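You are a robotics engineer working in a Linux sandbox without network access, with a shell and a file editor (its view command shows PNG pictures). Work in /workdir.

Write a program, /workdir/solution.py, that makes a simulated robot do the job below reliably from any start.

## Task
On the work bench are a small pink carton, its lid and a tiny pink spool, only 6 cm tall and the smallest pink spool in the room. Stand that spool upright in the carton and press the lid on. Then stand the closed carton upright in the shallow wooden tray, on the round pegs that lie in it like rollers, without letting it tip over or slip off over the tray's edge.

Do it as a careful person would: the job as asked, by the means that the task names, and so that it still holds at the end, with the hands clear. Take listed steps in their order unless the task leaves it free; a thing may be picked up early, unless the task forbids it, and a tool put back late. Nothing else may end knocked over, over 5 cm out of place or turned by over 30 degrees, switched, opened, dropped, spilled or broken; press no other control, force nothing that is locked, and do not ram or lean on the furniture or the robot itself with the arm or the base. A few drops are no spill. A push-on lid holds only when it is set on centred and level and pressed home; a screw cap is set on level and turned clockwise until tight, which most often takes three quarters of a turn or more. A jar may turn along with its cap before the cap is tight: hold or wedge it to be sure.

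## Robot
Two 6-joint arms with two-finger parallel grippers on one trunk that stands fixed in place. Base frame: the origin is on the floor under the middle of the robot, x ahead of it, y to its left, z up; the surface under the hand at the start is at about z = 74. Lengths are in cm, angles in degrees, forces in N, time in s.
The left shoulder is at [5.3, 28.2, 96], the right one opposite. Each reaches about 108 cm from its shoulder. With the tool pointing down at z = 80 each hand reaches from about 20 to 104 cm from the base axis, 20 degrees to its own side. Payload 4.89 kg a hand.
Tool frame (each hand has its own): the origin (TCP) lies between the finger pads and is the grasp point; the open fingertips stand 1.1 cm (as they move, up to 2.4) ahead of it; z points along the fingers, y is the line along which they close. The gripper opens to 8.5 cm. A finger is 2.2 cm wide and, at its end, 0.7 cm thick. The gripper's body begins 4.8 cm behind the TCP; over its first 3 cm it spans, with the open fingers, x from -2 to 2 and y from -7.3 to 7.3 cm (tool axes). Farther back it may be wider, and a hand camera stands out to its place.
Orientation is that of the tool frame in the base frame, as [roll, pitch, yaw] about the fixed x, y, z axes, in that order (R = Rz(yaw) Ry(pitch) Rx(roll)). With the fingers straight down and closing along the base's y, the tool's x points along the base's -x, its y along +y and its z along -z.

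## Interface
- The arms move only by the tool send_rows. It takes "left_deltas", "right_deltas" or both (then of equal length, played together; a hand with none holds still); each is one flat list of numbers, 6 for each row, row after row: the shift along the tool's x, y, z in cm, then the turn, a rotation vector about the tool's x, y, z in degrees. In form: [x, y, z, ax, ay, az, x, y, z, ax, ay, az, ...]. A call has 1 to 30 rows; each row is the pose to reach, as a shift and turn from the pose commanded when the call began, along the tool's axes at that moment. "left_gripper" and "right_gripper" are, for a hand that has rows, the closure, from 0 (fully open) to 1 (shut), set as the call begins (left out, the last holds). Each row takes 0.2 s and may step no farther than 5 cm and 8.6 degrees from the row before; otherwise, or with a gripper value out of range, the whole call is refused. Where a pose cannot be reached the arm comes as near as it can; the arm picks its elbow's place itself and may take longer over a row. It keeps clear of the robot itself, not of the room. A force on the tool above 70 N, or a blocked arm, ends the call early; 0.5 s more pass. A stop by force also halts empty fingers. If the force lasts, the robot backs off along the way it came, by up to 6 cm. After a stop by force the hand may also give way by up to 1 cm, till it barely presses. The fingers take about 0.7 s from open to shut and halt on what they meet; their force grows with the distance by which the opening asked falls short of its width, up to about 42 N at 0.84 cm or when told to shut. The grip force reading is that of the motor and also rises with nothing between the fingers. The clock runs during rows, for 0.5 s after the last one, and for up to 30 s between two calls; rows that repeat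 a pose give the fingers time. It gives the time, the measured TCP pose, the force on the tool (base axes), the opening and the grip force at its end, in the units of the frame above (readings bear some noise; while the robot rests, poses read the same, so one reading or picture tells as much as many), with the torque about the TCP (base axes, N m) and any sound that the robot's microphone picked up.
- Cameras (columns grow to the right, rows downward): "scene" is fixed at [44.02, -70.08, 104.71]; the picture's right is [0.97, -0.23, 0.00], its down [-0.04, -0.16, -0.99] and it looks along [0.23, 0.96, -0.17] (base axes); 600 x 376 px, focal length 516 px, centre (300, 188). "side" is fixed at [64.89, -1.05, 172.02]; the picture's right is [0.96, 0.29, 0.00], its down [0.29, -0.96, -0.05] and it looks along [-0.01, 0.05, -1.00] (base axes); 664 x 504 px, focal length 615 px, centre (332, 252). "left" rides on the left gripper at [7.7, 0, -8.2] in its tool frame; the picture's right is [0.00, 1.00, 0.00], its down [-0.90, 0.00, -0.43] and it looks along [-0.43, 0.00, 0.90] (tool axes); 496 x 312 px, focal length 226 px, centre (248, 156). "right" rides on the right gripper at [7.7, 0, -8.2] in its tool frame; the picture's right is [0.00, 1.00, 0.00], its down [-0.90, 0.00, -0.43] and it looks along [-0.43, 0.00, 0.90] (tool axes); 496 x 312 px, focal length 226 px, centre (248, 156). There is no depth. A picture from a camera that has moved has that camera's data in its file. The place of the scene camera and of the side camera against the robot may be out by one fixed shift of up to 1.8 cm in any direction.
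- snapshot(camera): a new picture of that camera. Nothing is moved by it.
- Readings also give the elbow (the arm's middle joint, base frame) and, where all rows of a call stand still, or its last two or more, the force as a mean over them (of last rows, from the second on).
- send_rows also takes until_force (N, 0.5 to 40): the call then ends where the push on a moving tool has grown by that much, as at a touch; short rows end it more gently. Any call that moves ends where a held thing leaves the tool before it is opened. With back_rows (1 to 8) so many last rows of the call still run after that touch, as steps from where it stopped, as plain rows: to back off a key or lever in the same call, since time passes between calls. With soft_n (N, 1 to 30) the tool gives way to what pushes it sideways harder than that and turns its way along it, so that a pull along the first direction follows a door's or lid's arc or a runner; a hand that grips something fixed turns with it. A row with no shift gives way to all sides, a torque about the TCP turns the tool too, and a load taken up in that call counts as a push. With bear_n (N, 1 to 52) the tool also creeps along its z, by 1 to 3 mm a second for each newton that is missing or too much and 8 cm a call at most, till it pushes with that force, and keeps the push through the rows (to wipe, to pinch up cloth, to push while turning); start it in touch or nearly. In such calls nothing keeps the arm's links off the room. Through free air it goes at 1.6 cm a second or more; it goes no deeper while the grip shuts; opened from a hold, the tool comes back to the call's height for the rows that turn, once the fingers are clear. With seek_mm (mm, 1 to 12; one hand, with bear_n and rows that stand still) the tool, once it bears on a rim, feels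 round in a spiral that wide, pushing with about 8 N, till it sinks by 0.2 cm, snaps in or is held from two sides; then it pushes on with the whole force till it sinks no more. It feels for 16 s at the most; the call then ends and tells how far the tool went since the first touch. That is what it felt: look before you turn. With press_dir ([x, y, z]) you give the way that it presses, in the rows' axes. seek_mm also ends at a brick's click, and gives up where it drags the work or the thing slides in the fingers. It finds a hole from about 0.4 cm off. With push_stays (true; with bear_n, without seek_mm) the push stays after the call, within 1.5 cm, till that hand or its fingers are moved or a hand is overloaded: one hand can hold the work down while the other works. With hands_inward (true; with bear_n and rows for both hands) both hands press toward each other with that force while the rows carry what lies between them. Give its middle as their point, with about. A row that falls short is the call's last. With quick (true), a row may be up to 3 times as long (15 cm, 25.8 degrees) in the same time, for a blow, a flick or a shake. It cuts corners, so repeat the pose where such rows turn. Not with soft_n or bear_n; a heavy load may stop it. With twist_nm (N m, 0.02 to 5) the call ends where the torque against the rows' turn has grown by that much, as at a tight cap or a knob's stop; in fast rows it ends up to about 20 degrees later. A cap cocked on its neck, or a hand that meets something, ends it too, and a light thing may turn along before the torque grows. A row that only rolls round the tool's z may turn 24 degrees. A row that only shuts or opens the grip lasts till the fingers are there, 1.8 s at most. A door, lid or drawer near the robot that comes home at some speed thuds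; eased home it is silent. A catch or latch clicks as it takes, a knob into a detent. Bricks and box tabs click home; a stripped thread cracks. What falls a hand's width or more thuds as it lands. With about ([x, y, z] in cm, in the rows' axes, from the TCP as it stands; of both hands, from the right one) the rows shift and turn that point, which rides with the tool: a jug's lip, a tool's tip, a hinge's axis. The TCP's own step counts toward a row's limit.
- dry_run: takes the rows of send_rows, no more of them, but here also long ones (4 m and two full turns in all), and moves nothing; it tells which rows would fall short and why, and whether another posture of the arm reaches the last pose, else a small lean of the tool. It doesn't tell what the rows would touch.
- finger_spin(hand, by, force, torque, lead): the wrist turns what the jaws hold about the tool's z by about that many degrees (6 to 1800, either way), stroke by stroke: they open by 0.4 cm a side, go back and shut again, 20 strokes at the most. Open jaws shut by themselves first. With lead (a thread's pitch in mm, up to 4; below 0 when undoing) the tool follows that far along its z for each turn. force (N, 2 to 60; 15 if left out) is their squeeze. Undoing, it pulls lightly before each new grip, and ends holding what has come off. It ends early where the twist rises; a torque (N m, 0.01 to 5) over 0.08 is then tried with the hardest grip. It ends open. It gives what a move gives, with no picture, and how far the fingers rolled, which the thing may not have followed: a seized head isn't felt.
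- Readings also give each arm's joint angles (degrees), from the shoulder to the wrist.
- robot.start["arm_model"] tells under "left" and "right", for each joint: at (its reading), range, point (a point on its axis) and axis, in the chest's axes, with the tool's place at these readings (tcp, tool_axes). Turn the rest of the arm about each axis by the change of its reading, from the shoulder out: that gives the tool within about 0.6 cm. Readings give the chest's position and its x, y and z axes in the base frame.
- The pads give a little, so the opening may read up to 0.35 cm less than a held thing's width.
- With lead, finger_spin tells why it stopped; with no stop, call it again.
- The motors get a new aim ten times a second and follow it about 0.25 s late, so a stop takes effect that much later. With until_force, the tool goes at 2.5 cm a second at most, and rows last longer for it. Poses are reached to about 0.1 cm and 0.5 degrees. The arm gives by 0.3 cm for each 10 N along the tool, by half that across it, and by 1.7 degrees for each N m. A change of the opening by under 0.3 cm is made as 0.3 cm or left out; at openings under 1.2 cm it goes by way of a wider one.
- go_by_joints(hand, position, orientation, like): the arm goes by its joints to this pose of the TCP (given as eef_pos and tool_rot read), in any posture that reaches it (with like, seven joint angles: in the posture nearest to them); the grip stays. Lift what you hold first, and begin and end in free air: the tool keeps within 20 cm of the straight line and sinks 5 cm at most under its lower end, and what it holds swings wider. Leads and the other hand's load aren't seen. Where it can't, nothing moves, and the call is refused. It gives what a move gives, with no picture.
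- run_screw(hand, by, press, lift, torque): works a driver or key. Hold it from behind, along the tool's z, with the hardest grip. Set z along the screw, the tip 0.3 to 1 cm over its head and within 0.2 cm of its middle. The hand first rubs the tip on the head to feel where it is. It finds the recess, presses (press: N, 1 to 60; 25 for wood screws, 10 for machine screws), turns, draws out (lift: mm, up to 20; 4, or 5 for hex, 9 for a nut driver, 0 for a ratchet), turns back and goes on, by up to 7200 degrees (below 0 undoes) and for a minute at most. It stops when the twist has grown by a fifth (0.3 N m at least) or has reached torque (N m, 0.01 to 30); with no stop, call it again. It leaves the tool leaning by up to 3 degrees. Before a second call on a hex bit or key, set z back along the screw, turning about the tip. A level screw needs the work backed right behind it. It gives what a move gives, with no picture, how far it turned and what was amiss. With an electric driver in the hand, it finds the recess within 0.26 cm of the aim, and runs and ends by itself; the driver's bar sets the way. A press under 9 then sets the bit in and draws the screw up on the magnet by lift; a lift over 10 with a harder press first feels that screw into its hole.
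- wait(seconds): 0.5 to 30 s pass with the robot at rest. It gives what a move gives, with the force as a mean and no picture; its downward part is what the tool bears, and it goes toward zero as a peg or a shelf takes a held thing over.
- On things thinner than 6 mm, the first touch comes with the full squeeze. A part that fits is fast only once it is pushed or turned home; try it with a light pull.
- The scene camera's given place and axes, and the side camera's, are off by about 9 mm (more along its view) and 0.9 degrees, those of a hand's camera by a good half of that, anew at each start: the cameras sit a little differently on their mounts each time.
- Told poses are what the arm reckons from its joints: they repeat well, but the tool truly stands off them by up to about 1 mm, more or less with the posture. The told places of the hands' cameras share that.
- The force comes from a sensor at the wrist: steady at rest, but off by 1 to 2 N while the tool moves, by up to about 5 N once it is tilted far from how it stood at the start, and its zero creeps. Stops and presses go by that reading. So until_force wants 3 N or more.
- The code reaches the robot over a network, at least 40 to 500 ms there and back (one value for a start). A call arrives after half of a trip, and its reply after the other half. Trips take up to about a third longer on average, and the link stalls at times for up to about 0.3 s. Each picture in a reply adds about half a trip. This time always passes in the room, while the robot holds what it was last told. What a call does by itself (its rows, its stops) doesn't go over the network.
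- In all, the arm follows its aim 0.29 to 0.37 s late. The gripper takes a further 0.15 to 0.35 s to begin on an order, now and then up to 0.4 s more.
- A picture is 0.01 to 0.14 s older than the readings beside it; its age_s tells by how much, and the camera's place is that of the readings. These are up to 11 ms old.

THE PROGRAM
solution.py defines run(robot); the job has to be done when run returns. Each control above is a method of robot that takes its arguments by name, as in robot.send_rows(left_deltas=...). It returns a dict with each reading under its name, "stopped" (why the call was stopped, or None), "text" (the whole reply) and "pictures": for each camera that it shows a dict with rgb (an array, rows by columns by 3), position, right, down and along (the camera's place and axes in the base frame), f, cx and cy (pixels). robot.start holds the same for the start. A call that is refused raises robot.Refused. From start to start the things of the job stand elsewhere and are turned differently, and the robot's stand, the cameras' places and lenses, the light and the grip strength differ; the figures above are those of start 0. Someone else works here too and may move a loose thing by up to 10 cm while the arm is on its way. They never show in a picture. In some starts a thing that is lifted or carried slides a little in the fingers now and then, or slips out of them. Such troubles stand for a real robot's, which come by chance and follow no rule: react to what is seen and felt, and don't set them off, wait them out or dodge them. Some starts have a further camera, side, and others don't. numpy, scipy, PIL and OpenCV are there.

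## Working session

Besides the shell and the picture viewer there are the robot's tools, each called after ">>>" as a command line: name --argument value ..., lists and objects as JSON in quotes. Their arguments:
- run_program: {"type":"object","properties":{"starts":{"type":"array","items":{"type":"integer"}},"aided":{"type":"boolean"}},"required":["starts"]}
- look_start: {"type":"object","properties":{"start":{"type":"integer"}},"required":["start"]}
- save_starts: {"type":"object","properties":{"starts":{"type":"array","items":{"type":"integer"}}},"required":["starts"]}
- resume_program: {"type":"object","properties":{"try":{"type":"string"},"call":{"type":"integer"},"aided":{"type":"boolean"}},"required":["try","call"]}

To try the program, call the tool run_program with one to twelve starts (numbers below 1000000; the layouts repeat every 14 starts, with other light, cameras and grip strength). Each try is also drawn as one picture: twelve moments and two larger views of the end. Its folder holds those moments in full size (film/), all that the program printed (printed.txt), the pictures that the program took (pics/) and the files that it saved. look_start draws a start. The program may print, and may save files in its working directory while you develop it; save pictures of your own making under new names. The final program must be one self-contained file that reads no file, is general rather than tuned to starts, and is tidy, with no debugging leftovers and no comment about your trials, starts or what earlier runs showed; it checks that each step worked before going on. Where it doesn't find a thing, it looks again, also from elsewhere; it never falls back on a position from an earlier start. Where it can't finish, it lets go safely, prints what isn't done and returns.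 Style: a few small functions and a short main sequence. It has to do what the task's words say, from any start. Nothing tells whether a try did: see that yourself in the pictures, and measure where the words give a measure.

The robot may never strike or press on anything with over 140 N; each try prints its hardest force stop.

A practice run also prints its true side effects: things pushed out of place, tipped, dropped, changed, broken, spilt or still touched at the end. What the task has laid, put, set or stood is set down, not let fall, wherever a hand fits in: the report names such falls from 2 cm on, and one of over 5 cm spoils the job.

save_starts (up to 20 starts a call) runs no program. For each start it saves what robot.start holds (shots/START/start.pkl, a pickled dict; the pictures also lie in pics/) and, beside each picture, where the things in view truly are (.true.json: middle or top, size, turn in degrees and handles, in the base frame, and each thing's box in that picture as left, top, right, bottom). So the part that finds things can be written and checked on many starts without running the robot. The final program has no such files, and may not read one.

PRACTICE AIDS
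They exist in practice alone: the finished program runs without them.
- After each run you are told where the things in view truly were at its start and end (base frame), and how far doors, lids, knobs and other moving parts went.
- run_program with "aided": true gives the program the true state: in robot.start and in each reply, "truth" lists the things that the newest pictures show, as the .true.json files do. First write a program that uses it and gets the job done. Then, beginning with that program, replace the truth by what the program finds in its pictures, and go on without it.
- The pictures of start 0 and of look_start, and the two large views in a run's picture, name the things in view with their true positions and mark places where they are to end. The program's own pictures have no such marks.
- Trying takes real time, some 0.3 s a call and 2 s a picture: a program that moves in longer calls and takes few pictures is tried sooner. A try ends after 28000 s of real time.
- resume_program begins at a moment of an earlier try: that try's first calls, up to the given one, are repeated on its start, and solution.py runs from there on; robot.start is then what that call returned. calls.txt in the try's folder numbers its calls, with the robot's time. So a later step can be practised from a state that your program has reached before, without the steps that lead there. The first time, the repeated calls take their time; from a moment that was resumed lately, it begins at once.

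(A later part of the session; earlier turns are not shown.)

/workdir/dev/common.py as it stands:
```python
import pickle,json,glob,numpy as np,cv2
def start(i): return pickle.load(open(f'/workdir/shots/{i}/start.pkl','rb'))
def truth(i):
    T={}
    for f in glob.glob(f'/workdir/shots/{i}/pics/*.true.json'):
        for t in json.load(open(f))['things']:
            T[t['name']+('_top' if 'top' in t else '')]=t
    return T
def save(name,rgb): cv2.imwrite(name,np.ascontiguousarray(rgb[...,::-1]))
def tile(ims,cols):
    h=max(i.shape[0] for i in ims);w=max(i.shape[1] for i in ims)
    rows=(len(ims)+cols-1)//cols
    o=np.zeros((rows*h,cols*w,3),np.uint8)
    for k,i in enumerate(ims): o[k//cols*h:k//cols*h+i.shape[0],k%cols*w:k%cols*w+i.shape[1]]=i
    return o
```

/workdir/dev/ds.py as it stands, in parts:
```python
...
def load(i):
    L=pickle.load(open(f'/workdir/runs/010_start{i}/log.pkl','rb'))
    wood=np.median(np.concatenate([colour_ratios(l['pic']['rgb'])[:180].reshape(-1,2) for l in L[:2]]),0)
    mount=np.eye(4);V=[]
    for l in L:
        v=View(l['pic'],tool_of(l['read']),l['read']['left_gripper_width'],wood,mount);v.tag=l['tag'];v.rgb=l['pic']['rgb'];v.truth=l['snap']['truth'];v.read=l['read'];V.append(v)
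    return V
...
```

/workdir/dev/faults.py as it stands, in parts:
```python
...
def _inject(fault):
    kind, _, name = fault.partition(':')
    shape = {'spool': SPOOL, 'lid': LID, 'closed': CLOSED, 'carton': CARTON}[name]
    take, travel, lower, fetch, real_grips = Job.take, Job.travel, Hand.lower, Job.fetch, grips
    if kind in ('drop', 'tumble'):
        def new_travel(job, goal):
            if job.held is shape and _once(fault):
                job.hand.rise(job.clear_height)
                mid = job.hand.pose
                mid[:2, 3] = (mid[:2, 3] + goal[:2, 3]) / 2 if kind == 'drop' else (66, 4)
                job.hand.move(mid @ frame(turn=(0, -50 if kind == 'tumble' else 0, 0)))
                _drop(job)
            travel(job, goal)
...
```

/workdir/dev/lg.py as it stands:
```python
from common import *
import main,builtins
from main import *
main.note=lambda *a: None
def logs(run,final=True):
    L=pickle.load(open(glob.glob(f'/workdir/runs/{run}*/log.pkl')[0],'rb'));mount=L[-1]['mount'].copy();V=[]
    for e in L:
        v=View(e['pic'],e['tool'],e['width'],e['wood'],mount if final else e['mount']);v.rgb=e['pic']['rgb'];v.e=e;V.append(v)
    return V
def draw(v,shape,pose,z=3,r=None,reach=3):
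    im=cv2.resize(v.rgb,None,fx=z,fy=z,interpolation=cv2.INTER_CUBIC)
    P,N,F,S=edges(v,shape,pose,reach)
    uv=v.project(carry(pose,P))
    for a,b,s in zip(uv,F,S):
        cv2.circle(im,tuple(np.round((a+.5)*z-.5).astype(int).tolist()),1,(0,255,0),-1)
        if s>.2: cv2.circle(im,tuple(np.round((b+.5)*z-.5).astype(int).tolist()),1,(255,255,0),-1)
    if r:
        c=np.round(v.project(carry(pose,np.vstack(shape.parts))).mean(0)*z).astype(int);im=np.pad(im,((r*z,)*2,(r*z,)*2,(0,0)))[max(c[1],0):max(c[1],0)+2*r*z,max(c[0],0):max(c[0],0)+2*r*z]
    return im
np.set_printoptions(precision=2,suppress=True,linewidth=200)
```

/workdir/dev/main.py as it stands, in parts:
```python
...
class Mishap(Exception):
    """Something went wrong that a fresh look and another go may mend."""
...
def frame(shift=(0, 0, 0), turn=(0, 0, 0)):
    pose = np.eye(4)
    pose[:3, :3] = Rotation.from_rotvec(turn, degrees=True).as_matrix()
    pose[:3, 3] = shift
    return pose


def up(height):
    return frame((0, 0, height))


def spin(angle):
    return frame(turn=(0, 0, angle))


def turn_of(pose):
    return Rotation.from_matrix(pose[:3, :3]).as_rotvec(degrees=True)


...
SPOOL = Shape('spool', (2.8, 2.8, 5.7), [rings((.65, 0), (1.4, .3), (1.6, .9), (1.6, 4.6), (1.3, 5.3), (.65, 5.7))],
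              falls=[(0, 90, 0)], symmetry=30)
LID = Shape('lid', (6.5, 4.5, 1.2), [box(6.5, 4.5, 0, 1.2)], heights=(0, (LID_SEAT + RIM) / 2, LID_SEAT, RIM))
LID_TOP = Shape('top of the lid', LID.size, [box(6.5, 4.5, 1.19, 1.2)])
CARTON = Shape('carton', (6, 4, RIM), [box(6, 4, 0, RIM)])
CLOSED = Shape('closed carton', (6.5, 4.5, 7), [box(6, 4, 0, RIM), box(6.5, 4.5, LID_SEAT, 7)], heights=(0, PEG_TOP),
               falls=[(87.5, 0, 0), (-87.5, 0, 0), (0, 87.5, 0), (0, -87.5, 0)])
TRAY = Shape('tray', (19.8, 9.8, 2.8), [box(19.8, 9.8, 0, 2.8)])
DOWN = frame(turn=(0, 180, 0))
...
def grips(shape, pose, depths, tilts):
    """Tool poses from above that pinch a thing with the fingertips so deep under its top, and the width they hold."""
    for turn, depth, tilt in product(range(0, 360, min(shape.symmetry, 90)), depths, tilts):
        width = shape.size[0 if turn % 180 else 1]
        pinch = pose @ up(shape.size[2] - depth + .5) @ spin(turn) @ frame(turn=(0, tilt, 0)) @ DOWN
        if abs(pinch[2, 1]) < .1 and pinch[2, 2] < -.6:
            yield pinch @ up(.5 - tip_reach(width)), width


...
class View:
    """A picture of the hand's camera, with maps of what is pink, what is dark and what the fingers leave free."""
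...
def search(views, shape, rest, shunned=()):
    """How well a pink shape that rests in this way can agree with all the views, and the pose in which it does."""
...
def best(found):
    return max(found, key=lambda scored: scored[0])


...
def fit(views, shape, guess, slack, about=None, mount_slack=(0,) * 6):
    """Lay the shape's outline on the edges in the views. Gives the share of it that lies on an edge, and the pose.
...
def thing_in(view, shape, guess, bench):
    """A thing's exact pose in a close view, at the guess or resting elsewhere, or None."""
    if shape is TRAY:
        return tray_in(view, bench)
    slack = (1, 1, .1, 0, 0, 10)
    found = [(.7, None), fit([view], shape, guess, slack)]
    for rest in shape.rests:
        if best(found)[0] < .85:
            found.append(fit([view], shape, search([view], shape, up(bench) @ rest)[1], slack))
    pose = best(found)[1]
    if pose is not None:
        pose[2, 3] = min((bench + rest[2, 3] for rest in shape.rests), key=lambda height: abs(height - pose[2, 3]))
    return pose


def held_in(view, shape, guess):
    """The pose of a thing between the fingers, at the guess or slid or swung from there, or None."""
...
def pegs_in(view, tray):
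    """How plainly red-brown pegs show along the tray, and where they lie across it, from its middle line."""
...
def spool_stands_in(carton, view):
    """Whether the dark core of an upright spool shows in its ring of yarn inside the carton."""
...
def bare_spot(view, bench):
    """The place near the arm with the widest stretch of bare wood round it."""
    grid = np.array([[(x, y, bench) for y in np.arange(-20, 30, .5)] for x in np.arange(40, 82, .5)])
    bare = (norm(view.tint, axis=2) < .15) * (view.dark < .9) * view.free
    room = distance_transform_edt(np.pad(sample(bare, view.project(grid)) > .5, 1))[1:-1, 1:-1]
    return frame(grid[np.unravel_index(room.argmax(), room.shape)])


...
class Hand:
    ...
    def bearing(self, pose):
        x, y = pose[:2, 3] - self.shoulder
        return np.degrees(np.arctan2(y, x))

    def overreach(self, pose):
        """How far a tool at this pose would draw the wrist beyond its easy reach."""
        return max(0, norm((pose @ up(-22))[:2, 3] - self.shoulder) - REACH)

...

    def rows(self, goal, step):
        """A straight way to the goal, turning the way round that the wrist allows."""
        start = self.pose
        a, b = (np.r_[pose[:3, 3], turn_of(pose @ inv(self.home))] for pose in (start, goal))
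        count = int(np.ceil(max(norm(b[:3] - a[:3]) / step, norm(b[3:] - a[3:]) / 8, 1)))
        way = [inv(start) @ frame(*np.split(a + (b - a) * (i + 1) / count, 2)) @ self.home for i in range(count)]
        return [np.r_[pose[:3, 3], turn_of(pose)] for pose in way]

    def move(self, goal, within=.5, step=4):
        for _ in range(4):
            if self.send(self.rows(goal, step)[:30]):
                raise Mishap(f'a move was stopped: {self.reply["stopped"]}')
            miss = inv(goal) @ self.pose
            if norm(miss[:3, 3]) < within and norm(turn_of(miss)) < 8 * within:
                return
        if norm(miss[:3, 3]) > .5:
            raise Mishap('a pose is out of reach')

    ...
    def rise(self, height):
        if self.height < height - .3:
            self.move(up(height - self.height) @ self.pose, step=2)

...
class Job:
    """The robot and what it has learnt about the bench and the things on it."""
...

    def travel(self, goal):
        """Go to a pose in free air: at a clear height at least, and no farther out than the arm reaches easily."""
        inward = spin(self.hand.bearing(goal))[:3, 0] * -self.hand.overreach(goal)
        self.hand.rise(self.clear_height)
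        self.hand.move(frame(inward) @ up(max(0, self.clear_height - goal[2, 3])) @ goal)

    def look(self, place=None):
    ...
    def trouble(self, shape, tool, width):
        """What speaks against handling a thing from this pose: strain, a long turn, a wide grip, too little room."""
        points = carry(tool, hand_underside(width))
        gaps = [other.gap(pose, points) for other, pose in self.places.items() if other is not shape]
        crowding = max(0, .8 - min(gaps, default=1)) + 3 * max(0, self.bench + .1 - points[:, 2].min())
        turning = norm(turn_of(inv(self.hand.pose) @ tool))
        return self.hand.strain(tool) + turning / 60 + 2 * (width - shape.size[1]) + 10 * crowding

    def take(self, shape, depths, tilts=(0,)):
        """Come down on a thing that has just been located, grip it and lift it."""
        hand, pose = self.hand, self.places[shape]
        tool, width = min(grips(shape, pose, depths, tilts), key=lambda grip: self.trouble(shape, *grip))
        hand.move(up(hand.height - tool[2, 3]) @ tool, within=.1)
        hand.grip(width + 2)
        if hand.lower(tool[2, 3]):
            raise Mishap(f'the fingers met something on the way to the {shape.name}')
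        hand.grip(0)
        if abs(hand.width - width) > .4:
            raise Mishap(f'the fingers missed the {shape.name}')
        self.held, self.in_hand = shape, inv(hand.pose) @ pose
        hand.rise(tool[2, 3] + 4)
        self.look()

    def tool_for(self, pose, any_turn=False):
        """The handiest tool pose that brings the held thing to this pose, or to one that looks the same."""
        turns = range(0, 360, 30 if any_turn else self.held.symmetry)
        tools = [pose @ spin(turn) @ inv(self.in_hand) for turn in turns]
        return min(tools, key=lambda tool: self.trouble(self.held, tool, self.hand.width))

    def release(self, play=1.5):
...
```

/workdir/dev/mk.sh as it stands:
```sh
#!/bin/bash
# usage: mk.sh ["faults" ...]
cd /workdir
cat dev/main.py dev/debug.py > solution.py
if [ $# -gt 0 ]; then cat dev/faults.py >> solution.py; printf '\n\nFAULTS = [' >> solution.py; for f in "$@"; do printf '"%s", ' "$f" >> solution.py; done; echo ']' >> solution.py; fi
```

```bash
cd /workdir; cat runs/016_start29/printed.txt; grep -nE "^##|^thing|^took|^held|^bare|^lower|^pegs" runs/016_start29/notes.txt | tail -50; ls runs/016_start29; tail -90 runs/016_start29/calls.txt | cut -c1-220
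```

```text
FAULTS tumble:spool tumble:lid tumble:closed
stand_spool: the spool is not held as it should be
close_carton: the lid is not held as it should be
stand_carton: the closed carton is not held as it should be
stand_carton: a pose is out of reach
stand_carton: a pose is out of reach
stand_carton: a pose is out of reach
Not done: stand the carton on the pegs
120:pegs 0.21 [-2.98, -0.04, 2.93] [81.83, 17.39, 73.91, 1.03, 1.0]
123:thing closed carton [48.84, -16.5, 73.91, 74.43, 1.0]
124:lower 4 to 80.47 False 80.51 w 6.53 None
127:held closed carton [-0.01, -0.01, 0.06] [0.2, -0.36, 0.03]
128:took closed carton 4.49 [48.84, -16.49, 84.42, -105.6, -1.0]
129:## FAULT drop closed carton [65.99, 4.12, 89.18, -105.45, -0.64]
131:## stand_carton: the closed carton is not held as it should be
133:pegs 0.0 [] [87.75, -14.2, 73.91, 117.21, 1.0]
134:pegs 0.22 [-2.92, 0.03, 2.97] [82.0, 17.33, 73.91, 0.29, 1.0]
135:pegs 0.0 [] [81.18, 6.04, 73.91, 179.46, 1.0]
136:pegs 0.22 [-2.97, -0.03, 2.91] [81.84, 17.39, 73.91, 1.01, 1.0]
137:pegs 0.22 [-2.86, 0.09, 3.03] [81.83, 17.27, 73.91, 0.2, 1.0]
160:thing closed carton None
176:thing closed carton [62.4, 4.26, 76.91, 107.04, 0.04]
179:thing closed carton [62.41, 4.27, 76.91, 107.09, 0.04]
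181:bare [57.5, -8.0, 73.91, -0.0, 1.0]
184:thing closed carton [62.41, 4.25, 76.91, 107.08, 0.04]
185:lower 4 to 78.35 False 78.35 w 6.53 None
188:held closed carton [-0.14, 0.02, 0.0] [0.02, -0.75, 0.04]
189:took closed carton 4.49 [60.63, 10.05, 82.36, -73.0, -0.74]
190:## stand_carton: a pose is out of reach
191:lower 3 to 73.91 True 78.44 w 4.49 stopped in row 23 (left hand): the force on the tool changed by as much as was asked; the commanded pose now lies on the row's line, as far along as the tool got
193:pegs 0.0 [] [87.73, -14.21, 73.91, 117.16, 1.0]
194:pegs 0.21 [-3.17, -0.23, 2.76] [81.94, 17.15, 73.91, 179.39, 1.0]
195:pegs 0.21 [-2.89, 0.1, 3.03] [81.88, 17.28, 73.91, 0.1, 1.0]
196:pegs 0.0 [] [81.43, 6.1, 73.91, 0.05, 1.0]
197:pegs 0.21 [-2.9, 0.09, 3.02] [81.89, 17.29, 73.91, 0.21, 1.0]
198:pegs 0.21 [-2.92, 0.05, 2.98] [81.56, 17.33, 73.91, 0.72, 1.0]
201:thing closed carton [62.38, 4.31, 76.91, 106.77, 0.04]
203:bare [58.0, -8.0, 73.91, -0.0, 1.0]
206:thing closed carton [62.36, 4.33, 76.91, 106.62, 0.04]
207:lower 4 to 78.35 False 78.3 w 6.53 None
210:held closed carton [-0.13, 0.01, 0.0] [-0.07, -0.97, -0.35]
211:took closed carton 4.49 [60.53, 10.21, 82.36, -73.33, -0.74]
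212:## stand_carton: a pose is out of reach
213:lower 3 to 73.91 True 78.41 w 4.49 stopped in row 22 (left hand): the force on the tool changed by as much as was asked; the commanded pose now lies on the row's line, as far along as the tool got
215:pegs 0.21 [-3.15, -0.18, 2.77] [81.99, 17.19, 73.91, 179.51, 1.0]
216:pegs 0.2 [-2.93, 0.01, 2.98] [82.09, 17.35, 73.91, 0.38, 1.0]
217:pegs 0.0 [] [80.99, 6.11, 73.91, 179.45, 1.0]
218:pegs 0.2 [-2.97, -0.03, 2.95] [81.94, 17.39, 73.91, 0.83, 1.0]
219:pegs 0.2 [-2.89, 0.05, 3.02] [81.94, 17.31, 73.91, 0.41, 1.0]
242:thing closed carton [62.18, 4.64, 76.91, 106.34, 0.04]
244:bare [57.5, -8.5, 73.91, -0.0, 1.0]
267:thing closed carton [62.17, 4.63, 76.91, 106.29, 0.04]
268:lower 4 to 78.35 False 78.35 w 6.53 None
271:held closed carton [-0.27, -0.01, 0.02] [-0.02, -1.88, -0.19]
272:took closed carton 4.49 [60.48, 10.55, 82.37, -74.03, -0.73]
273:## stand_carton: a pose is out of reach
274:lower 3 to 73.91 True 78.38 w 4.49 stopped in row 23 (left hand): the force on the tool changed by as much as was asked; the commanded pose now lies on the row's line, as far along as the tool got
275:## Not done: stand the carton on the pegs
calls.txt
film
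film.png
log.pkl
notes.txt
pics
printed.txt
solution.py
148 232.7 s snapshot
149 233.8 s send_rows
150 235.1 s send_rows
151 236.9 s send_rows
152 240.1 s send_rows
153 240.2 s snapshot
154 244.0 s send_rows
155 244.2 s snapshot
156 248.1 s send_rows
157 248.2 s snapshot
158 250.2 s send_rows
159 250.4 s snapshot
160 253.3 s send_rows
161 253.5 s snapshot
162 257.4 s send_rows
163 257.6 s snapshot
164 258.8 s send_rows
165 258.9 s snapshot
166 261.9 s send_rows
167 262.0 s snapshot
168 264.8 s send_rows
169 265.0 s snapshot
170 267.0 s send_rows
171 268.4 s send_rows
172 273.0 s send_rows
173 275.2 s send_rows
174 276.4 s send_rows
175 276.5 s snapshot
176 278.2 s send_rows
177 281.9 s send_rows
178 282.9 s send_rows
179 283.9 s send_rows
180 284.9 s send_rows
181 285.9 s send_rows
182 289.1 s send_rows
183 294.4 s send_rows
184 295.8 s send_rows
185 297.6 s send_rows
186 298.9 s send_rows
187 301.9 s send_rows
188 302.0 s snapshot
189 304.9 s send_rows
190 305.1 s snapshot
191 307.9 s send_rows
192 308.1 s snapshot
193 311.0 s send_rows
194 311.2 s snapshot
195 313.2 s send_rows
196 314.6 s send_rows
197 319.2 s send_rows
198 321.4 s send_rows
199 322.8 s send_rows
200 322.9 s snapshot
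201 324.6 s send_rows
202 327.9 s send_rows
203 329.0 s send_rows
204 330.0 s send_rows
205 330.9 s send_rows
206 331.9 s send_rows
207 335.2 s send_rows
208 340.4 s send_rows
209 341.8 s send_rows
210 343.6 s send_rows
211 345.1 s send_rows
212 348.1 s send_rows
213 348.2 s snapshot
214 351.1 s send_rows
215 351.5 s snapshot
216 354.6 s send_rows
217 354.7 s snapshot
218 357.6 s send_rows
219 357.7 s snapshot
220 360.0 s send_rows
221 361.4 s send_rows
222 365.9 s send_rows
223 368.1 s send_rows
224 369.3 s send_rows
225 369.4 s snapshot
226 371.1 s send_rows
227 374.5 s send_rows
228 375.5 s send_rows
229 376.5 s send_rows
230 377.4 s send_rows
231 378.4 s send_rows
232 381.6 s send_rows
233 387.1 s send_rows
234 388.4 s send_rows
235 390.2 s send_rows
236 391.6 s send_rows
237 393.6 s send_rows
```

```bash
cd /workdir; sed -n 105,150p runs/016_start29/calls.txt | tr '\n' ';'; cat > /tmp/t.py <<'E'
import sys; sys.path.insert(0,'/workdir/dev')
from lg import *
L=pickle.load(open('/workdir/runs/016_start29/log.pkl','rb'))
for i,e in enumerate(L):
    if e['held']=='closed carton': print(i,e['tool'][:3,3],e['in_hand'].round(3).tolist())
S=pickle.load(open('/workdir/shots/0/start.pkl','rb'))
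print(S['arm_model']['left'])
E
python3 /tmp/t.py
```

```text
105 160.8 s snapshot;106 162.9 s send_rows;107 163.1 s snapshot;108 164.5 s send_rows;109 165.4 s send_rows;110 167.0 s send_rows;111 172.4 s send_rows;112 174.6 s send_rows;113 175.9 s send_rows;114 176.1 s snapshot;115 177.6 s send_rows;116 181.4 s send_rows;117 181.5 s snapshot;118 182.8 s send_rows;119 183.8 s send_rows;120 184.7 s send_rows;121 185.7 s send_rows;122 188.4 s send_rows;123 190.1 s send_rows;124 191.5 s send_rows;125 192.9 s send_rows;126 194.5 s send_rows;127 196.7 s send_rows;128 197.6 s send_rows;129 200.6 s send_rows;130 202.0 s send_rows;131 203.3 s send_rows;132 205.1 s send_rows;133 208.7 s send_rows;134 208.8 s snapshot;135 212.7 s send_rows;136 212.8 s snapshot;137 214.1 s send_rows;138 215.7 s send_rows;139 219.2 s send_rows;140 221.5 s send_rows;141 222.6 s send_rows;142 222.8 s snapshot;143 224.3 s send_rows;144 226.4 s send_rows;145 228.6 s send_rows;146 230.4 s send_rows;147 232.6 s send_rows;148 232.7 s snapshot;149 233.8 s send_rows;150 235.1 s send_rows;37 [ 48.84 -16.49  84.42] [[1.0, -0.001, -0.003, 0.005], [-0.001, -1.0, 0.0, 0.003], [-0.003, 0.0, -1.0, 6.62], [0.0, 0.0, 0.0, 1.0]]
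38 [81.96 11.8  89.19] [[1.0, 0.0, 0.003, -0.007], [0.0, -1.0, 0.003, -0.005], [0.003, -0.003, -1.0, 6.684], [0.0, 0.0, 0.0, 1.0]]
48 [60.63 10.05 82.36] [[0.701, -0.001, 0.713, -3.534], [0.001, -1.0, -0.003, 0.001], [0.713, 0.003, -0.701, 5.123], [0.0, 0.0, 0.0, 1.0]]
53 [60.53 10.21 82.36] [[0.706, -0.0, 0.708, -3.554], [-0.001, -1.0, 0.001, -0.005], [0.708, -0.002, -0.706, 5.159], [0.0, 0.0, 0.0, 1.0]]
58 [60.48 10.55 82.37] [[0.712, -0.005, 0.702, -3.545], [-0.002, -1.0, -0.006, 0.021], [0.702, 0.003, -0.712, 5.264], [0.0, 0.0, 0.0, 1.0]]
{'at': [2.93, 1.87, 0.0, 104.32, 106.21, 89.98, 2.94], 'range': [[-170.0, 170.0], [-95.0, 112.0], [0.0, 0.0], [2.0, 164.0], [-66.0, 273.0], [-170.0, 170.0], [-175.0, 175.0]], 'point': [[6.0, 42.0, 0.0], [5.3, 28.22, 0.0], [5.3, 28.22, 0.0], [7.35, 41.23, 42.48], [44.95, 39.31, 31.54], [44.3, 26.62, 31.54], [54.29, 26.11, 21.55]], 'axis': [[0.0, 0.0, -1.0], [0.0511, 0.9987, 0.0], [0.0, 0.0, 0.0], [0.0511, 0.9987, 0.0], [-0.0511, -0.9987, 0.0], [0.9987, -0.0511, 0.0003], [-0.0003, 0.0004, 1.0]], 'slides': [False, False, False, False, False, False, False], 'tcp': [54.29, 26.1, 7.34], 'tool_axes': [[-1.0, -0.0003, -0.0003], [-0.0003, 1.0, -0.0004], [0.0003, -0.0004, -1.0]]}
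```

```bash
cd /workdir; cat dev/main.py > solution.py; cat >> solution.py <<'E'


def run(robot):
    np.set_printoptions(precision=1, suppress=True)
    job = Job(robot); job.bench = 73.91
    hand = job.hand
    job.held = CLOSED
    job.in_hand = np.array([[0.701, -0.001, 0.713, -3.534], [0.001, -1.0, -0.003, 0.001], [0.713, 0.003, -0.701, 5.123], [0.0, 0.0, 0.0, 1.0]])
    spot = frame((57.5, -8, 73.91))
    print(hand.pose, robot.start['left_joint angles'] if 'left_joint angles' in robot.start else robot.start.keys())
    for turn in range(0, 360, 30):
        tool = up(8) @ spot @ spin(turn) @ inv(job.in_hand)
        rows = hand.rows(tool, 4)
        r = robot.dry_run(left_deltas=np.ravel(rows[:30]).tolist())
        print(turn, len(rows), tool[:3, 2], round(job.trouble(CLOSED, tool, 4.5), 2), list(r.keys()) if turn == 0 else '', r['text'][:400])
E
```

```text
(no output)
```

>>> resume_program --try "016_start29" --call 176

```text
start 29: the program ran to its end; ended at 280 s after 12 calls; force stops 0; side effects: yarn spool tipped; label box tipped; label box/cap is still touched; picture: runs/017_start29/film.png
truly, at the start (base frame, cm): yarn spool middle [62.6, 4.2, 76.8], turned -17.0 degrees; label box top [48.8, -16.3, 74.4], turned 165.0 degrees; label box middle [48.8, -16.3, 77.4], turned 165.0 degrees; peg tray top [81.5, 17.5, 74.5], turned -90.0 degrees; pencil middle [80.0, -31.5, 74.4], turned -2.0 degrees; old warp slip middle [76.5, -22.5, 74.0], its own corners [[73.3, -15.9, 74.0], [72.2, -28.5, 74.0], [79.7, -29.2, 74.0], [80.8, -16.5, 74.0]], 100% lying open; box lid middle [60.0, -13.0, 74.6], turned -90.0 degrees; woven sample middle [82.7, -45.2, 74.1], its own corners [[72.1, -34.4, 74.2], [72.6, -56.1, 74.1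], [92.6, -55.7, 74.1], [92.1, -34.0, 74.1]], 100% lying open; start ring middle [72.8, 28.7, 74.3], turned -90.0 degrees; warp card middle [76.0, -8.0, 74.0], turned -86.0 degrees; zero key middle [79.2, 6.9, 77.5], slid to -0.0 (shut 0.0, open 0.4); spare peg middle [81.5, 20.3, 75.3], turned -90.0 degrees
truly, at the end (base frame, cm): yarn spool middle [61.4, 7.5, 86.2], turned 17.0 degrees; label box top [62.3, 4.7, 87.4], turned -163.0 degrees; label box middle [61.5, 7.5, 87.5], turned -163.0 degrees; peg tray top [81.5, 17.5, 74.5], turned -90.0 degrees; box lid middle [60.6, 10.4, 87.6], turned -163.0 degrees; zero key middle [79.2, 6.9, 77.5], slid to -0.0 (shut 0.0, open 0.4); end counter middle [78.0, 5.0, 75.7], turned -90.0 degrees; count key middle [79.2, 3.5, 77.5], slid to -0.0 (shut 0.0, open 0.4); spare peg middle [81.5, 14.3, 75.3], turned -90.0 degrees; spare peg middle [81.5, 17.3, 75.3], turned -90.0 degrees; peg tray middle [81.5, 17.5, 75.4], turned -90.0 degrees; start ring middle [72.8, 28.7, 74.3], turned -90.0 degrees; spare peg middle [81.5, 20.3, 75.3], turned -90.0 degrees; warp card middle [76.0, -8.0, 74.0], turned -86.0 degrees; shuttle drawer middle [63.6, 30.7, 62.6], slid to 0.0 (shut 0.0, open 30.0); old warp slip middle [76.5, -22.5, 74.0], its own corners [[73.3, -15.9, 74.0], [72.2, -28.5, 74.0], [79.7, -29.2, 74.0], [80.8, -16.5, 74.0]], 100% lying open
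truly, parts that move: zero key slides from 0 (shut) to 4 (open) mm: -0 at the start, -0 to -0 on the way, -0 at the end; count key slides from 0 (shut) to 4 (open) mm: -0 at the start, -0 to -0 on the way, -0 at the end; tool drawer slides from 0 (shut) to 300 (open) mm: 0 at the start, 0 to 0 on the way, 0 at the end; shuttle drawer slides from 0 (shut) to 300 (open) mm: 0 at the start, 0 to 0 on the way, 0 at the end
[[-0.2  1.   0.2 60.6]
 [ 0.7  0.3 -0.6 10.1]
 [-0.7  0.  -0.7 88.7]
 [ 0.   0.   0.   1. ]] [3.5, 24.2, 0.0, 118.4, 160.1, 51.2, -63.3]
0 18 [ 0.7  0.  -0.7] 26.41 ['stopped', 'text', 'every row is in reach', 'pictures'] every row is in reach
30 15 [ 0.6  0.4 -0.7] 3.27  every row is in reach
60 13 [ 0.4  0.6 -0.7] 2.7  every row is in reach
90 12 [-0.   0.7 -0.7] 2.23  every row is in reach
120 12 [-0.4  0.6 -0.7] 1.89  left hand would fall short: row 12 (row 12: joint 3 at its end (1 is at the shoulder); short by 0.5 cm and 2.0 degrees; no clear posture reaches the last pose from here; it does with the tool turned by [-11.0, -24.0, -15.0] degrees about the base axes)
150 13 [-0.6  0.4 -0.7] 1.68  left hand would fall short: row 13 (row 13: joint 3 at its end (1 is at the shoulder); short by 0.7 cm and 3.0 degrees; no clear posture reaches the last pose from here; it does with the tool turned by [2.0, -26.0, -15.0] degrees about the base axes)
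180 14 [-0.7 -0.  -0.7] 2.06  every row is in reach
210 16 [-0.6 -0.4 -0.7] 2.68  every row is in reach
240 19 [-0.4 -0.6 -0.7] 3.35  every row is in reach
270 22 [ 0.  -0.7 -0.7] 4.04  every row is in reach
300 25 [ 0.4 -0.6 -0.7] 11.46  left hand would fall short: row 24, 25 (row 24: joint 6 at its end (1 is at the shoulder); short by 0.1 cm and 40.0 degrees; another posture of the arm reaches the last pose)
330 28 [ 0.6 -0.4 -0.7] 41.69  left hand would fall short: row 24, 25, 26, 27 (row 24: joint 6 at its end (1 is at the shoulder); short by 0.2 cm and 36.0 degrees; another posture of the arm reaches the last pose)
```

```bash
cd /workdir; grep -nE "^##|^thing|look|fit lid" runs/016_start33/notes.txt | sed -n 30,110p | cut -c1-150
```

```text
52:-- look 22 t 96.6 [76.48, -1.77, 87.52, -73.7, -1.0]
54:thing carton [74.92, 3.56, 74.03, 15.86, 1.0]
56:-- look 23 t 99.4 [70.59, -13.01, 87.53, 0.4, -1.0]
57:   fit lid 1 1.0 [65.04, -13.05, 74.03, -0.07, 1.0]
58:thing lid [65.04, -13.05, 74.03, -0.07, 1.0]
60:-- look 24 t 110.8 [65.03, -13.01, 80.45, -0.2, -1.0]
61:   fit lid 1 1.0 [65.05, -13.03, 78.0, -0.29, 1.0]
64:-- look 25 t 114.2 [80.19, 5.09, 87.45, 16.1, -1.0]
65:   fit lid 1 1.0 [80.15, 5.12, 85.02, 16.21, 1.0]
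68:thing carton [74.94, 3.63, 74.03, 15.95, 1.0]
69:## FAULT drop lid [75.42, 3.94, 85.88, 16.1, -1.0]
71:-- look 26 t 127.4 [80.18, 5.17, 87.52, 15.6, -1.0]
72:## close_carton: the lid is not held as it should be
73:-- look 27 t 134.9 [70.53, -13.1, 87.54, 0.1, -1.0]
74:   fit lid 1 0.0 [65.04, -13.05, 74.03, -0.07, 1.0]
76:   fit lid 1 0.22 [82.25, 10.84, 74.02, 63.27, 1.0]
78:   fit lid 1 0.41 [74.43, 3.88, 80.28, -1.6, 1.0]
80:   fit lid 1 0.22 [75.21, 3.59, 79.83, 27.0, 1.0]
82:   fit lid 1 0.27 [74.61, 2.61, 80.87, 31.39, 1.0]
83:thing lid None
84:-- look 28 t 138.2 [60.03, 24.09, 107.9, 0.2, -1.0]
85:-- look 29 t 140.2 [59.94, 2.0, 108.03, -0.2, -1.0]
86:-- look 30 t 142.5 [59.99, -20.06, 108.03, -0.2, -1.0]
89:-- look 31 t 145.5 [80.3, 5.51, 87.62, 15.0, -1.0]
90:   fit lid 1 0.54 [75.16, 4.11, 80.49, 15.63, 1.0]
92:   fit lid 1 0.46 [79.08, 5.41, 74.03, 112.17, 1.0]
94:   fit lid 1 0.54 [75.16, 4.11, 80.49, 15.63, 1.0]
96:   fit lid 1 0.5 [75.15, 4.05, 79.97, 16.15, 1.0]
98:   fit lid 1 0.57 [75.16, 4.16, 80.92, 15.78, 1.0]
99:thing lid None
100:-- look 32 t 148.7 [59.91, 24.01, 107.88, 0.3, -1.0]
101:-- look 33 t 150.7 [59.94, 1.95, 107.98, -0.0, -1.0]
102:-- look 34 t 152.7 [59.93, -19.98, 108.11, 0.0, -1.0]
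105:-- look 35 t 155.4 [48.09, -14.04, 105.87, -0.0, -1.0]
108:-- look 36 t 158.2 [48.03, 18.02, 105.91, 0.0, -1.0]
111:-- look 37 t 161.1 [66.12, 45.96, 108.14, -0.1, -1.0]
114:-- look 38 t 163.9 [79.97, 17.95, 107.87, -0.0, -1.0]
117:-- look 39 t 167.2 [73.98, -4.88, 106.04, -0.0, -1.0]
120:## close_carton: the lid is nowhere to be seen
121:-- look 40 t 172.8 [60.03, 24.0, 108.04, -0.0, -1.0]
122:-- look 41 t 175.7 [60.0, 2.06, 107.98, 0.1, -1.0]
123:-- look 42 t 177.8 [59.86, -20.05, 107.96, 0.1, -1.0]
126:-- look 43 t 181.7 [80.46, 5.07, 87.36, 14.8, -1.0]
127:   fit lid 1 0.53 [75.16, 4.11, 80.53, 15.69, 1.0]
129:   fit lid 1 0.42 [79.06, 5.54, 74.03, 111.11, 1.0]
131:   fit lid 1 0.53 [75.16, 4.11, 80.53, 15.69, 1.0]
133:   fit lid 1 0.5 [75.15, 4.06, 79.96, 16.2, 1.0]
135:   fit lid 1 0.58 [75.17, 4.15, 80.92, 15.8, 1.0]
136:thing lid None
137:-- look 44 t 184.5 [60.03, 24.13, 107.89, 0.1, -1.0]
138:-- look 45 t 187.4 [59.94, 2.18, 108.06, 0.1, -1.0]
139:-- look 46 t 189.4 [59.86, -20.01, 107.94, -0.4, -1.0]
142:-- look 47 t 192.1 [48.08, -14.16, 106.02, 0.1, -1.0]
145:-- look 48 t 194.9 [47.97, 18.06, 105.84, 0.0, -1.0]
148:-- look 49 t 197.8 [65.98, 46.1, 108.1, 0.0, -1.0]
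151:-- look 50 t 201.5 [80.01, 18.03, 107.78, 0.0, -1.0]
154:-- look 51 t 203.9 [73.94, -5.01, 106.06, 0.1, -1.0]
157:## close_carton: the lid is nowhere to be seen
158:-- look 52 t 209.5 [59.88, 24.05, 108.05, 0.1, -1.0]
159:-- look 53 t 211.5 [59.99, 1.94, 107.84, 0.1, -1.0]
160:-- look 54 t 213.6 [59.9, -20.03, 108.03, -0.4, -1.0]
163:-- look 55 t 216.7 [80.28, 5.39, 87.4, 15.0, -1.0]
164:   fit lid 1 0.55 [75.18, 4.17, 80.53, 15.65, 1.0]
166:   fit lid 1 0.44 [73.88, 3.99, 74.04, 105.96, 1.0]
168:   fit lid 1 0.55 [75.18, 4.17, 80.53, 15.65, 1.0]
170:   fit lid 1 0.48 [75.16, 4.1, 79.95, 16.21, 1.0]
172:   fit lid 1 0.58 [75.18, 4.22, 80.92, 15.9, 1.0]
173:thing lid None
174:-- look 56 t 219.5 [59.81, 23.95, 107.87, 0.1, -1.0]
175:-- look 57 t 222.4 [60.04, 1.97, 107.92, 0.2, -1.0]
176:-- look 58 t 224.4 [59.96, -19.95, 108.09, -0.3, -1.0]
179:-- look 59 t 227.1 [47.97, -14.15, 105.96, 0.2, -1.0]
182:-- look 60 t 229.9 [48.01, 18.04, 106.07, 0.1, -1.0]
185:-- look 61 t 232.7 [66.13, 45.92, 108.07, 0.1, -1.0]
188:-- look 62 t 235.7 [79.84, 17.9, 107.8, -0.3, -1.0]
191:-- look 63 t 239.0 [74.08, -4.83, 106.02, -0.2, -1.0]
194:## close_carton: the lid is nowhere to be seen
195:## Not done: press the lid on, stand the carton on the pegs
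```

```bash
cd /workdir; cat dev/common.py; cat > /tmp/t.py <<'E'
import sys; sys.path.insert(0,'/workdir/dev')
from lg import *
V=logs('016_start33')
v=V[31]
g=frame((75.16,4.11,80.4))@spin(15.6)
ims=[]
for sh in (LID,LID_TOP):
  for slack in ((1,1,.1,0,0,10),(1,1,.3,8,8,10)):
    s,p=fit([v],sh,g,slack); print(sh.name,s,p[:3,3],turn_of(p)); ims.append(draw(v,sh,p,r=60))
import PIL.Image as I
I.fromarray(np.hstack([i[:360,:360] for i in ims])).save('/tmp/a.png')
E
python3 /tmp/t.py
```

```text
import pickle,json,glob,numpy as np,cv2
def start(i): return pickle.load(open(f'/workdir/shots/{i}/start.pkl','rb'))
def truth(i):
    T={}
    for f in glob.glob(f'/workdir/shots/{i}/pics/*.true.json'):
        for t in json.load(open(f))['things']:
            T[t['name']+('_top' if 'top' in t else '')]=t
    return T
def save(name,rgb): cv2.imwrite(name,np.ascontiguousarray(rgb[...,::-1]))
def tile(ims,cols):
    h=max(i.shape[0] for i in ims);w=max(i.shape[1] for i in ims)
    rows=(len(ims)+cols-1)//cols
    o=np.zeros((rows*h,cols*w,3),np.uint8)
    for k,i in enumerate(ims): o[k//cols*h:k//cols*h+i.shape[0],k%cols*w:k%cols*w+i.shape[1]]=i
    return o
lid 0.5619834710743802 [75.16  4.12 80.57] [ 0.    0.   15.61]
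lid 0.6984126984126984 [75.15  4.06 81.42] [-15.16   5.36  15.23]
top of the lid 0.6637931034482759 [75.5   4.6  80.27] [ 0.    0.   13.45]
top of the lid 0.9487179487179487 [75.39  4.17 80.9 ] [-20.37   6.24  12.71]
```

View /tmp/a.png

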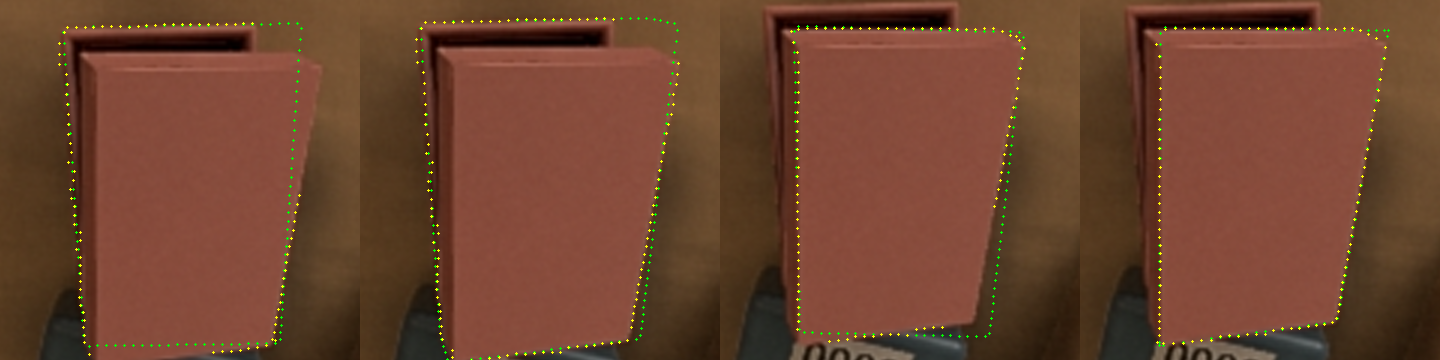

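```bash
cd /workdir; cp dev/main.py dev/good_014.py; python3 - <<'E'
p='/workdir/dev/main.py'; s=open(p).read()
def rep(a,b):
    global s
    assert s.count(a)==1,a
    s=s.replace(a,b)
rep('''    found = [(.7, None), fit([view], shape, guess, slack)]
    for rest in shape.rests:
        if best(found)[0] < .85:
            found.append(fit([view], shape, search([view], shape, up(bench) @ rest)[1], slack))
    pose = best(found)[1]
    if pose is not None:
        pose[2, 3] = min((bench + rest[2, 3] for rest in shape.rests), key=lambda height: abs(height - pose[2, 3]))
    return pose
''','''    found = [fit([view], shape, guess, slack)]
    for rest in shape.rests:
        if best(found)[0] < .85:
            found.append(fit([view], shape, search([view], shape, up(bench) @ rest)[1], slack))
    share, pose = best(found)
    if shape is LID and .45 < share < .7 and pose[2, 3] > bench + 1:  # it may lie cocked on the carton
        share, pose = fit([view], LID_TOP, pose, (1, 1, .3, 8, 8, 10))
        return pose if share > .85 else None
    pose[2, 3] = min((bench + rest[2, 3] for rest in shape.rests), key=lambda height: abs(height - pose[2, 3]))
    return pose if share > .7 else None
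''')
rep("if abs(pinch[2, 1]) < .1 and","if abs(pinch[2, 1]) < .3 and")
rep('''    def rows(self, goal, step):''','''    def rows(self, goal, step, turn=8):''')
rep("norm(b[3:] - a[3:]) / 8, 1)","norm(b[3:] - a[3:]) / turn, 1)")
rep('''    def move(self, goal, within''','''    def reaches(self, goal):
        rows = np.ravel(self.rows(goal, step=10, turn=20)).tolist()
        return 'fall short' not in self.robot.dry_run(**{f'{self.side}_deltas': rows})['text']

    def move(self, goal, within''')
rep('''    def travel(self, goal):
        """Go to a pose in free air: at a clear height at least, and no farther out than the arm reaches easily."""
        inward = spin(self.hand.bearing(goal))[:3, 0] * -self.hand.overreach(goal)
        self.hand.rise(self.clear_height)
        self.hand.move(frame(inward) @ up(max(0, self.clear_height - goal[2, 3])) @ goal)
''','''    def aloft(self, tool):
        return up(max(0, self.clear_height - tool[2, 3])) @ tool

    def travel(self, goal):
        """Go to a pose in free air: at a clear height at least, and no farther out than the arm reaches easily."""
        inward = spin(self.hand.bearing(goal))[:3, 0] * -self.hand.overreach(goal)
        self.hand.rise(self.clear_height)
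        self.hand.move(frame(inward) @ self.aloft(goal))
''')
rep('''    def take(self, shape, depths''','''    def handiest(self, shape, holds):
        """Of these pairs of tool pose and width, the least troublesome one that the arm can go to."""
        for tool, width in sorted(holds, key=lambda hold: self.trouble(shape, *hold)):
            if self.hand.reaches(self.aloft(tool)):
                return tool, width
        raise Mishap(f'the arm does not reach where the {shape.name} needs it')

    def take(self, shape, depths''')
rep("tool, width = min(grips(shape, pose, depths, tilts), key=lambda grip: self.trouble(shape, *grip))","tool, width = self.handiest(shape, grips(shape, pose, depths, tilts))")
rep('''        tools = [pose @ spin(turn) @ inv(self.in_hand) for turn in turns]
        return min(tools, key=lambda tool: self.trouble(self.held, tool, self.hand.width))
''','''        holds = [(pose @ spin(turn) @ inv(self.in_hand), self.hand.width) for turn in turns]
        return self.handiest(self.held, holds)[0]
''')
open(p,'w').write(s)
E
cat > /tmp/fuzz.py <<'E'
import sys,traceback,warnings; sys.path.insert(0,'/workdir/dev')
from lg import *
warnings.simplefilter('error')
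V=logs('016_start33'); rng=np.random.default_rng(0)
e=V[31].e
def mk(rgb,tool=None):
    pic=dict(e['pic'],rgb=rgb); return View(pic,e['tool'],e['width'],e['wood'],np.eye(4))
R=e['pic']['rgb']
ims={'black':R*0,'white':R*0+255,'pink':R*0+np.uint8([150,80,70]),'wood':R*0+np.uint8([110,75,45]),'noise':rng.integers(0,255,R.shape).astype('u1'),'flip':R[::-1].copy()}
for n,im in ims.items():
    v=mk(im)
    for name,f in dict(
        **{'thing '+s.name:(lambda s=s:thing_in(v,s,frame((75,4,74)),74)) for s in (SPOOL,LID,CARTON,CLOSED,TRAY)},
        **{'thingfar '+s.name:(lambda s=s:thing_in(v,s,frame((175,-300,74)),74)) for s in (SPOOL,LID)},
        **{'thingbehind '+s.name:(lambda s=s:thing_in(v,s,frame((70,4,120)),74)) for s in (SPOOL,LID)},
        **{'held '+s.name:(lambda s=s:held_in(v,s,v.tool@up(5)@DOWN)) for s in (SPOOL,LID,CLOSED)},
        **{'search '+s.name:(lambda s=s:search([v,v,v],s,up(74))[0]) for s in (SPOOL,LID)},
        core=lambda:spool_stands_in(frame((75,4,74)),v),bare=lambda:bare_spot(v,74),pegs=lambda:pegs_in(v,frame((75,4,74)))[0]).items():
        try:
            r=f()
            if r is not None and name!='bare' and not (np.isscalar(r) and r<.2): print(n,name,r if np.isscalar(r) else r[:3,3])
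        except Exception as x: print('EXC',n,name,repr(x)[:100],traceback.extract_tb(x.__traceback__)[-1].lineno)
E
time python3 /tmp/fuzz.py
```

```text
pink search lid 0.2053224
flip search spool 0.47335038
flip search lid 0.5277427Exception ignored in: <_io.FileIO name='/workdir/runs/016_start33/log.pkl' mode='rb' closefd=True>
Traceback (most recent call last):
  File "/workdir/dev/lg.py", line 6, in logs
    L=pickle.load(open(glob.glob(f'/workdir/runs/{run}*/log.pkl')[0],'rb'));mount=L[-1]['mount'].copy();V=[]
ResourceWarning: unclosed file <_io.BufferedReader name='/workdir/runs/016_start33/log.pkl'>

real	0m25.706s
user	0m29.809s
sys	0m1.081s
```

```bash
cd /workdir; grep -E "^##|^thing|^took|^bare" runs/016_start29/notes.txt | head -24; python3 - <<'E'
p='/workdir/dev/faults.py'; s=open(p).read()
s=s.replace("if kind in ('drop', 'tumble'):","if kind in ('drop', 'tumble', 'topple'):")
s=s.replace("-50 if kind == 'tumble' else 0, 0)))","{'drop': 0, 'tumble': -50, 'topple': -75}[kind], 0)))")
s=s.replace("mid[:2, 3] = (mid[:2, 3] + goal[:2, 3]) / 2 if kind == 'drop' else (66, 4)","mid[:2, 3] = (mid[:2, 3] + goal[:2, 3]) / 2 if kind == 'drop' else (66, 4)\n                if kind == 'topple':\n                    mid = frame((62, 2, job.bench + 12)) @ DOWN")
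s=s.replace("{'drop': 0, 'tumble': -50, 'topple': -75}","{'drop': 0, 'tumble': -50, 'topple': 65}")
open(p,'w').write(s)
E
dev/mk.sh "29=tumble:closed" "33=late:lid" "31=topple:spool" "35=topple:spool topple:closed"
```

```text
thing lid [59.9, -13.01, 74.0, -0.08, 1.0]
thing carton [48.71, -16.36, 73.91, 75.22, 1.0]
thing spool [62.54, 4.16, 73.91, -1.55, 1.0]
took spool 2.75 [62.46, 4.09, 85.15, -1.5, -1.0]
## FAULT drop spool [66.05, 4.07, 89.63, -1.1, -0.64]
## stand_spool: the spool is not held as it should be
thing carton [48.71, -16.36, 73.91, 74.99, 1.0]
thing spool [69.1, 3.75, 73.91, -0.63, 1.0]
thing spool [69.09, 3.76, 73.91, 1.36, 1.0]
took spool 2.75 [69.12, 3.73, 85.1, 1.4, -1.0]
thing carton [48.72, -16.32, 73.91, 74.82, 1.0]
thing carton [48.76, -16.32, 73.91, 74.89, 1.0]
thing lid [59.91, -13.08, 73.91, -0.14, 1.0]
took lid 4.49 [59.86, -13.13, 80.33, 0.2, -1.0]
## FAULT drop lid [66.01, 3.97, 84.8, 0.42, -0.64]
## close_carton: the lid is not held as it should be
thing lid [71.44, 5.9, 73.91, 8.86, 1.0]
thing lid [71.41, 5.93, 73.91, 8.69, 1.0]
took lid 4.49 [71.36, 5.95, 80.32, 8.7, -1.0]
thing carton [48.7, -16.34, 73.91, 74.8, 1.0]
thing closed carton [48.84, -16.5, 73.91, 74.43, 1.0]
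took closed carton 4.49 [48.84, -16.49, 84.42, -105.6, -1.0]
## FAULT drop closed carton [65.99, 4.12, 89.18, -105.45, -0.64]
## stand_carton: the closed carton is not held as it should be
```

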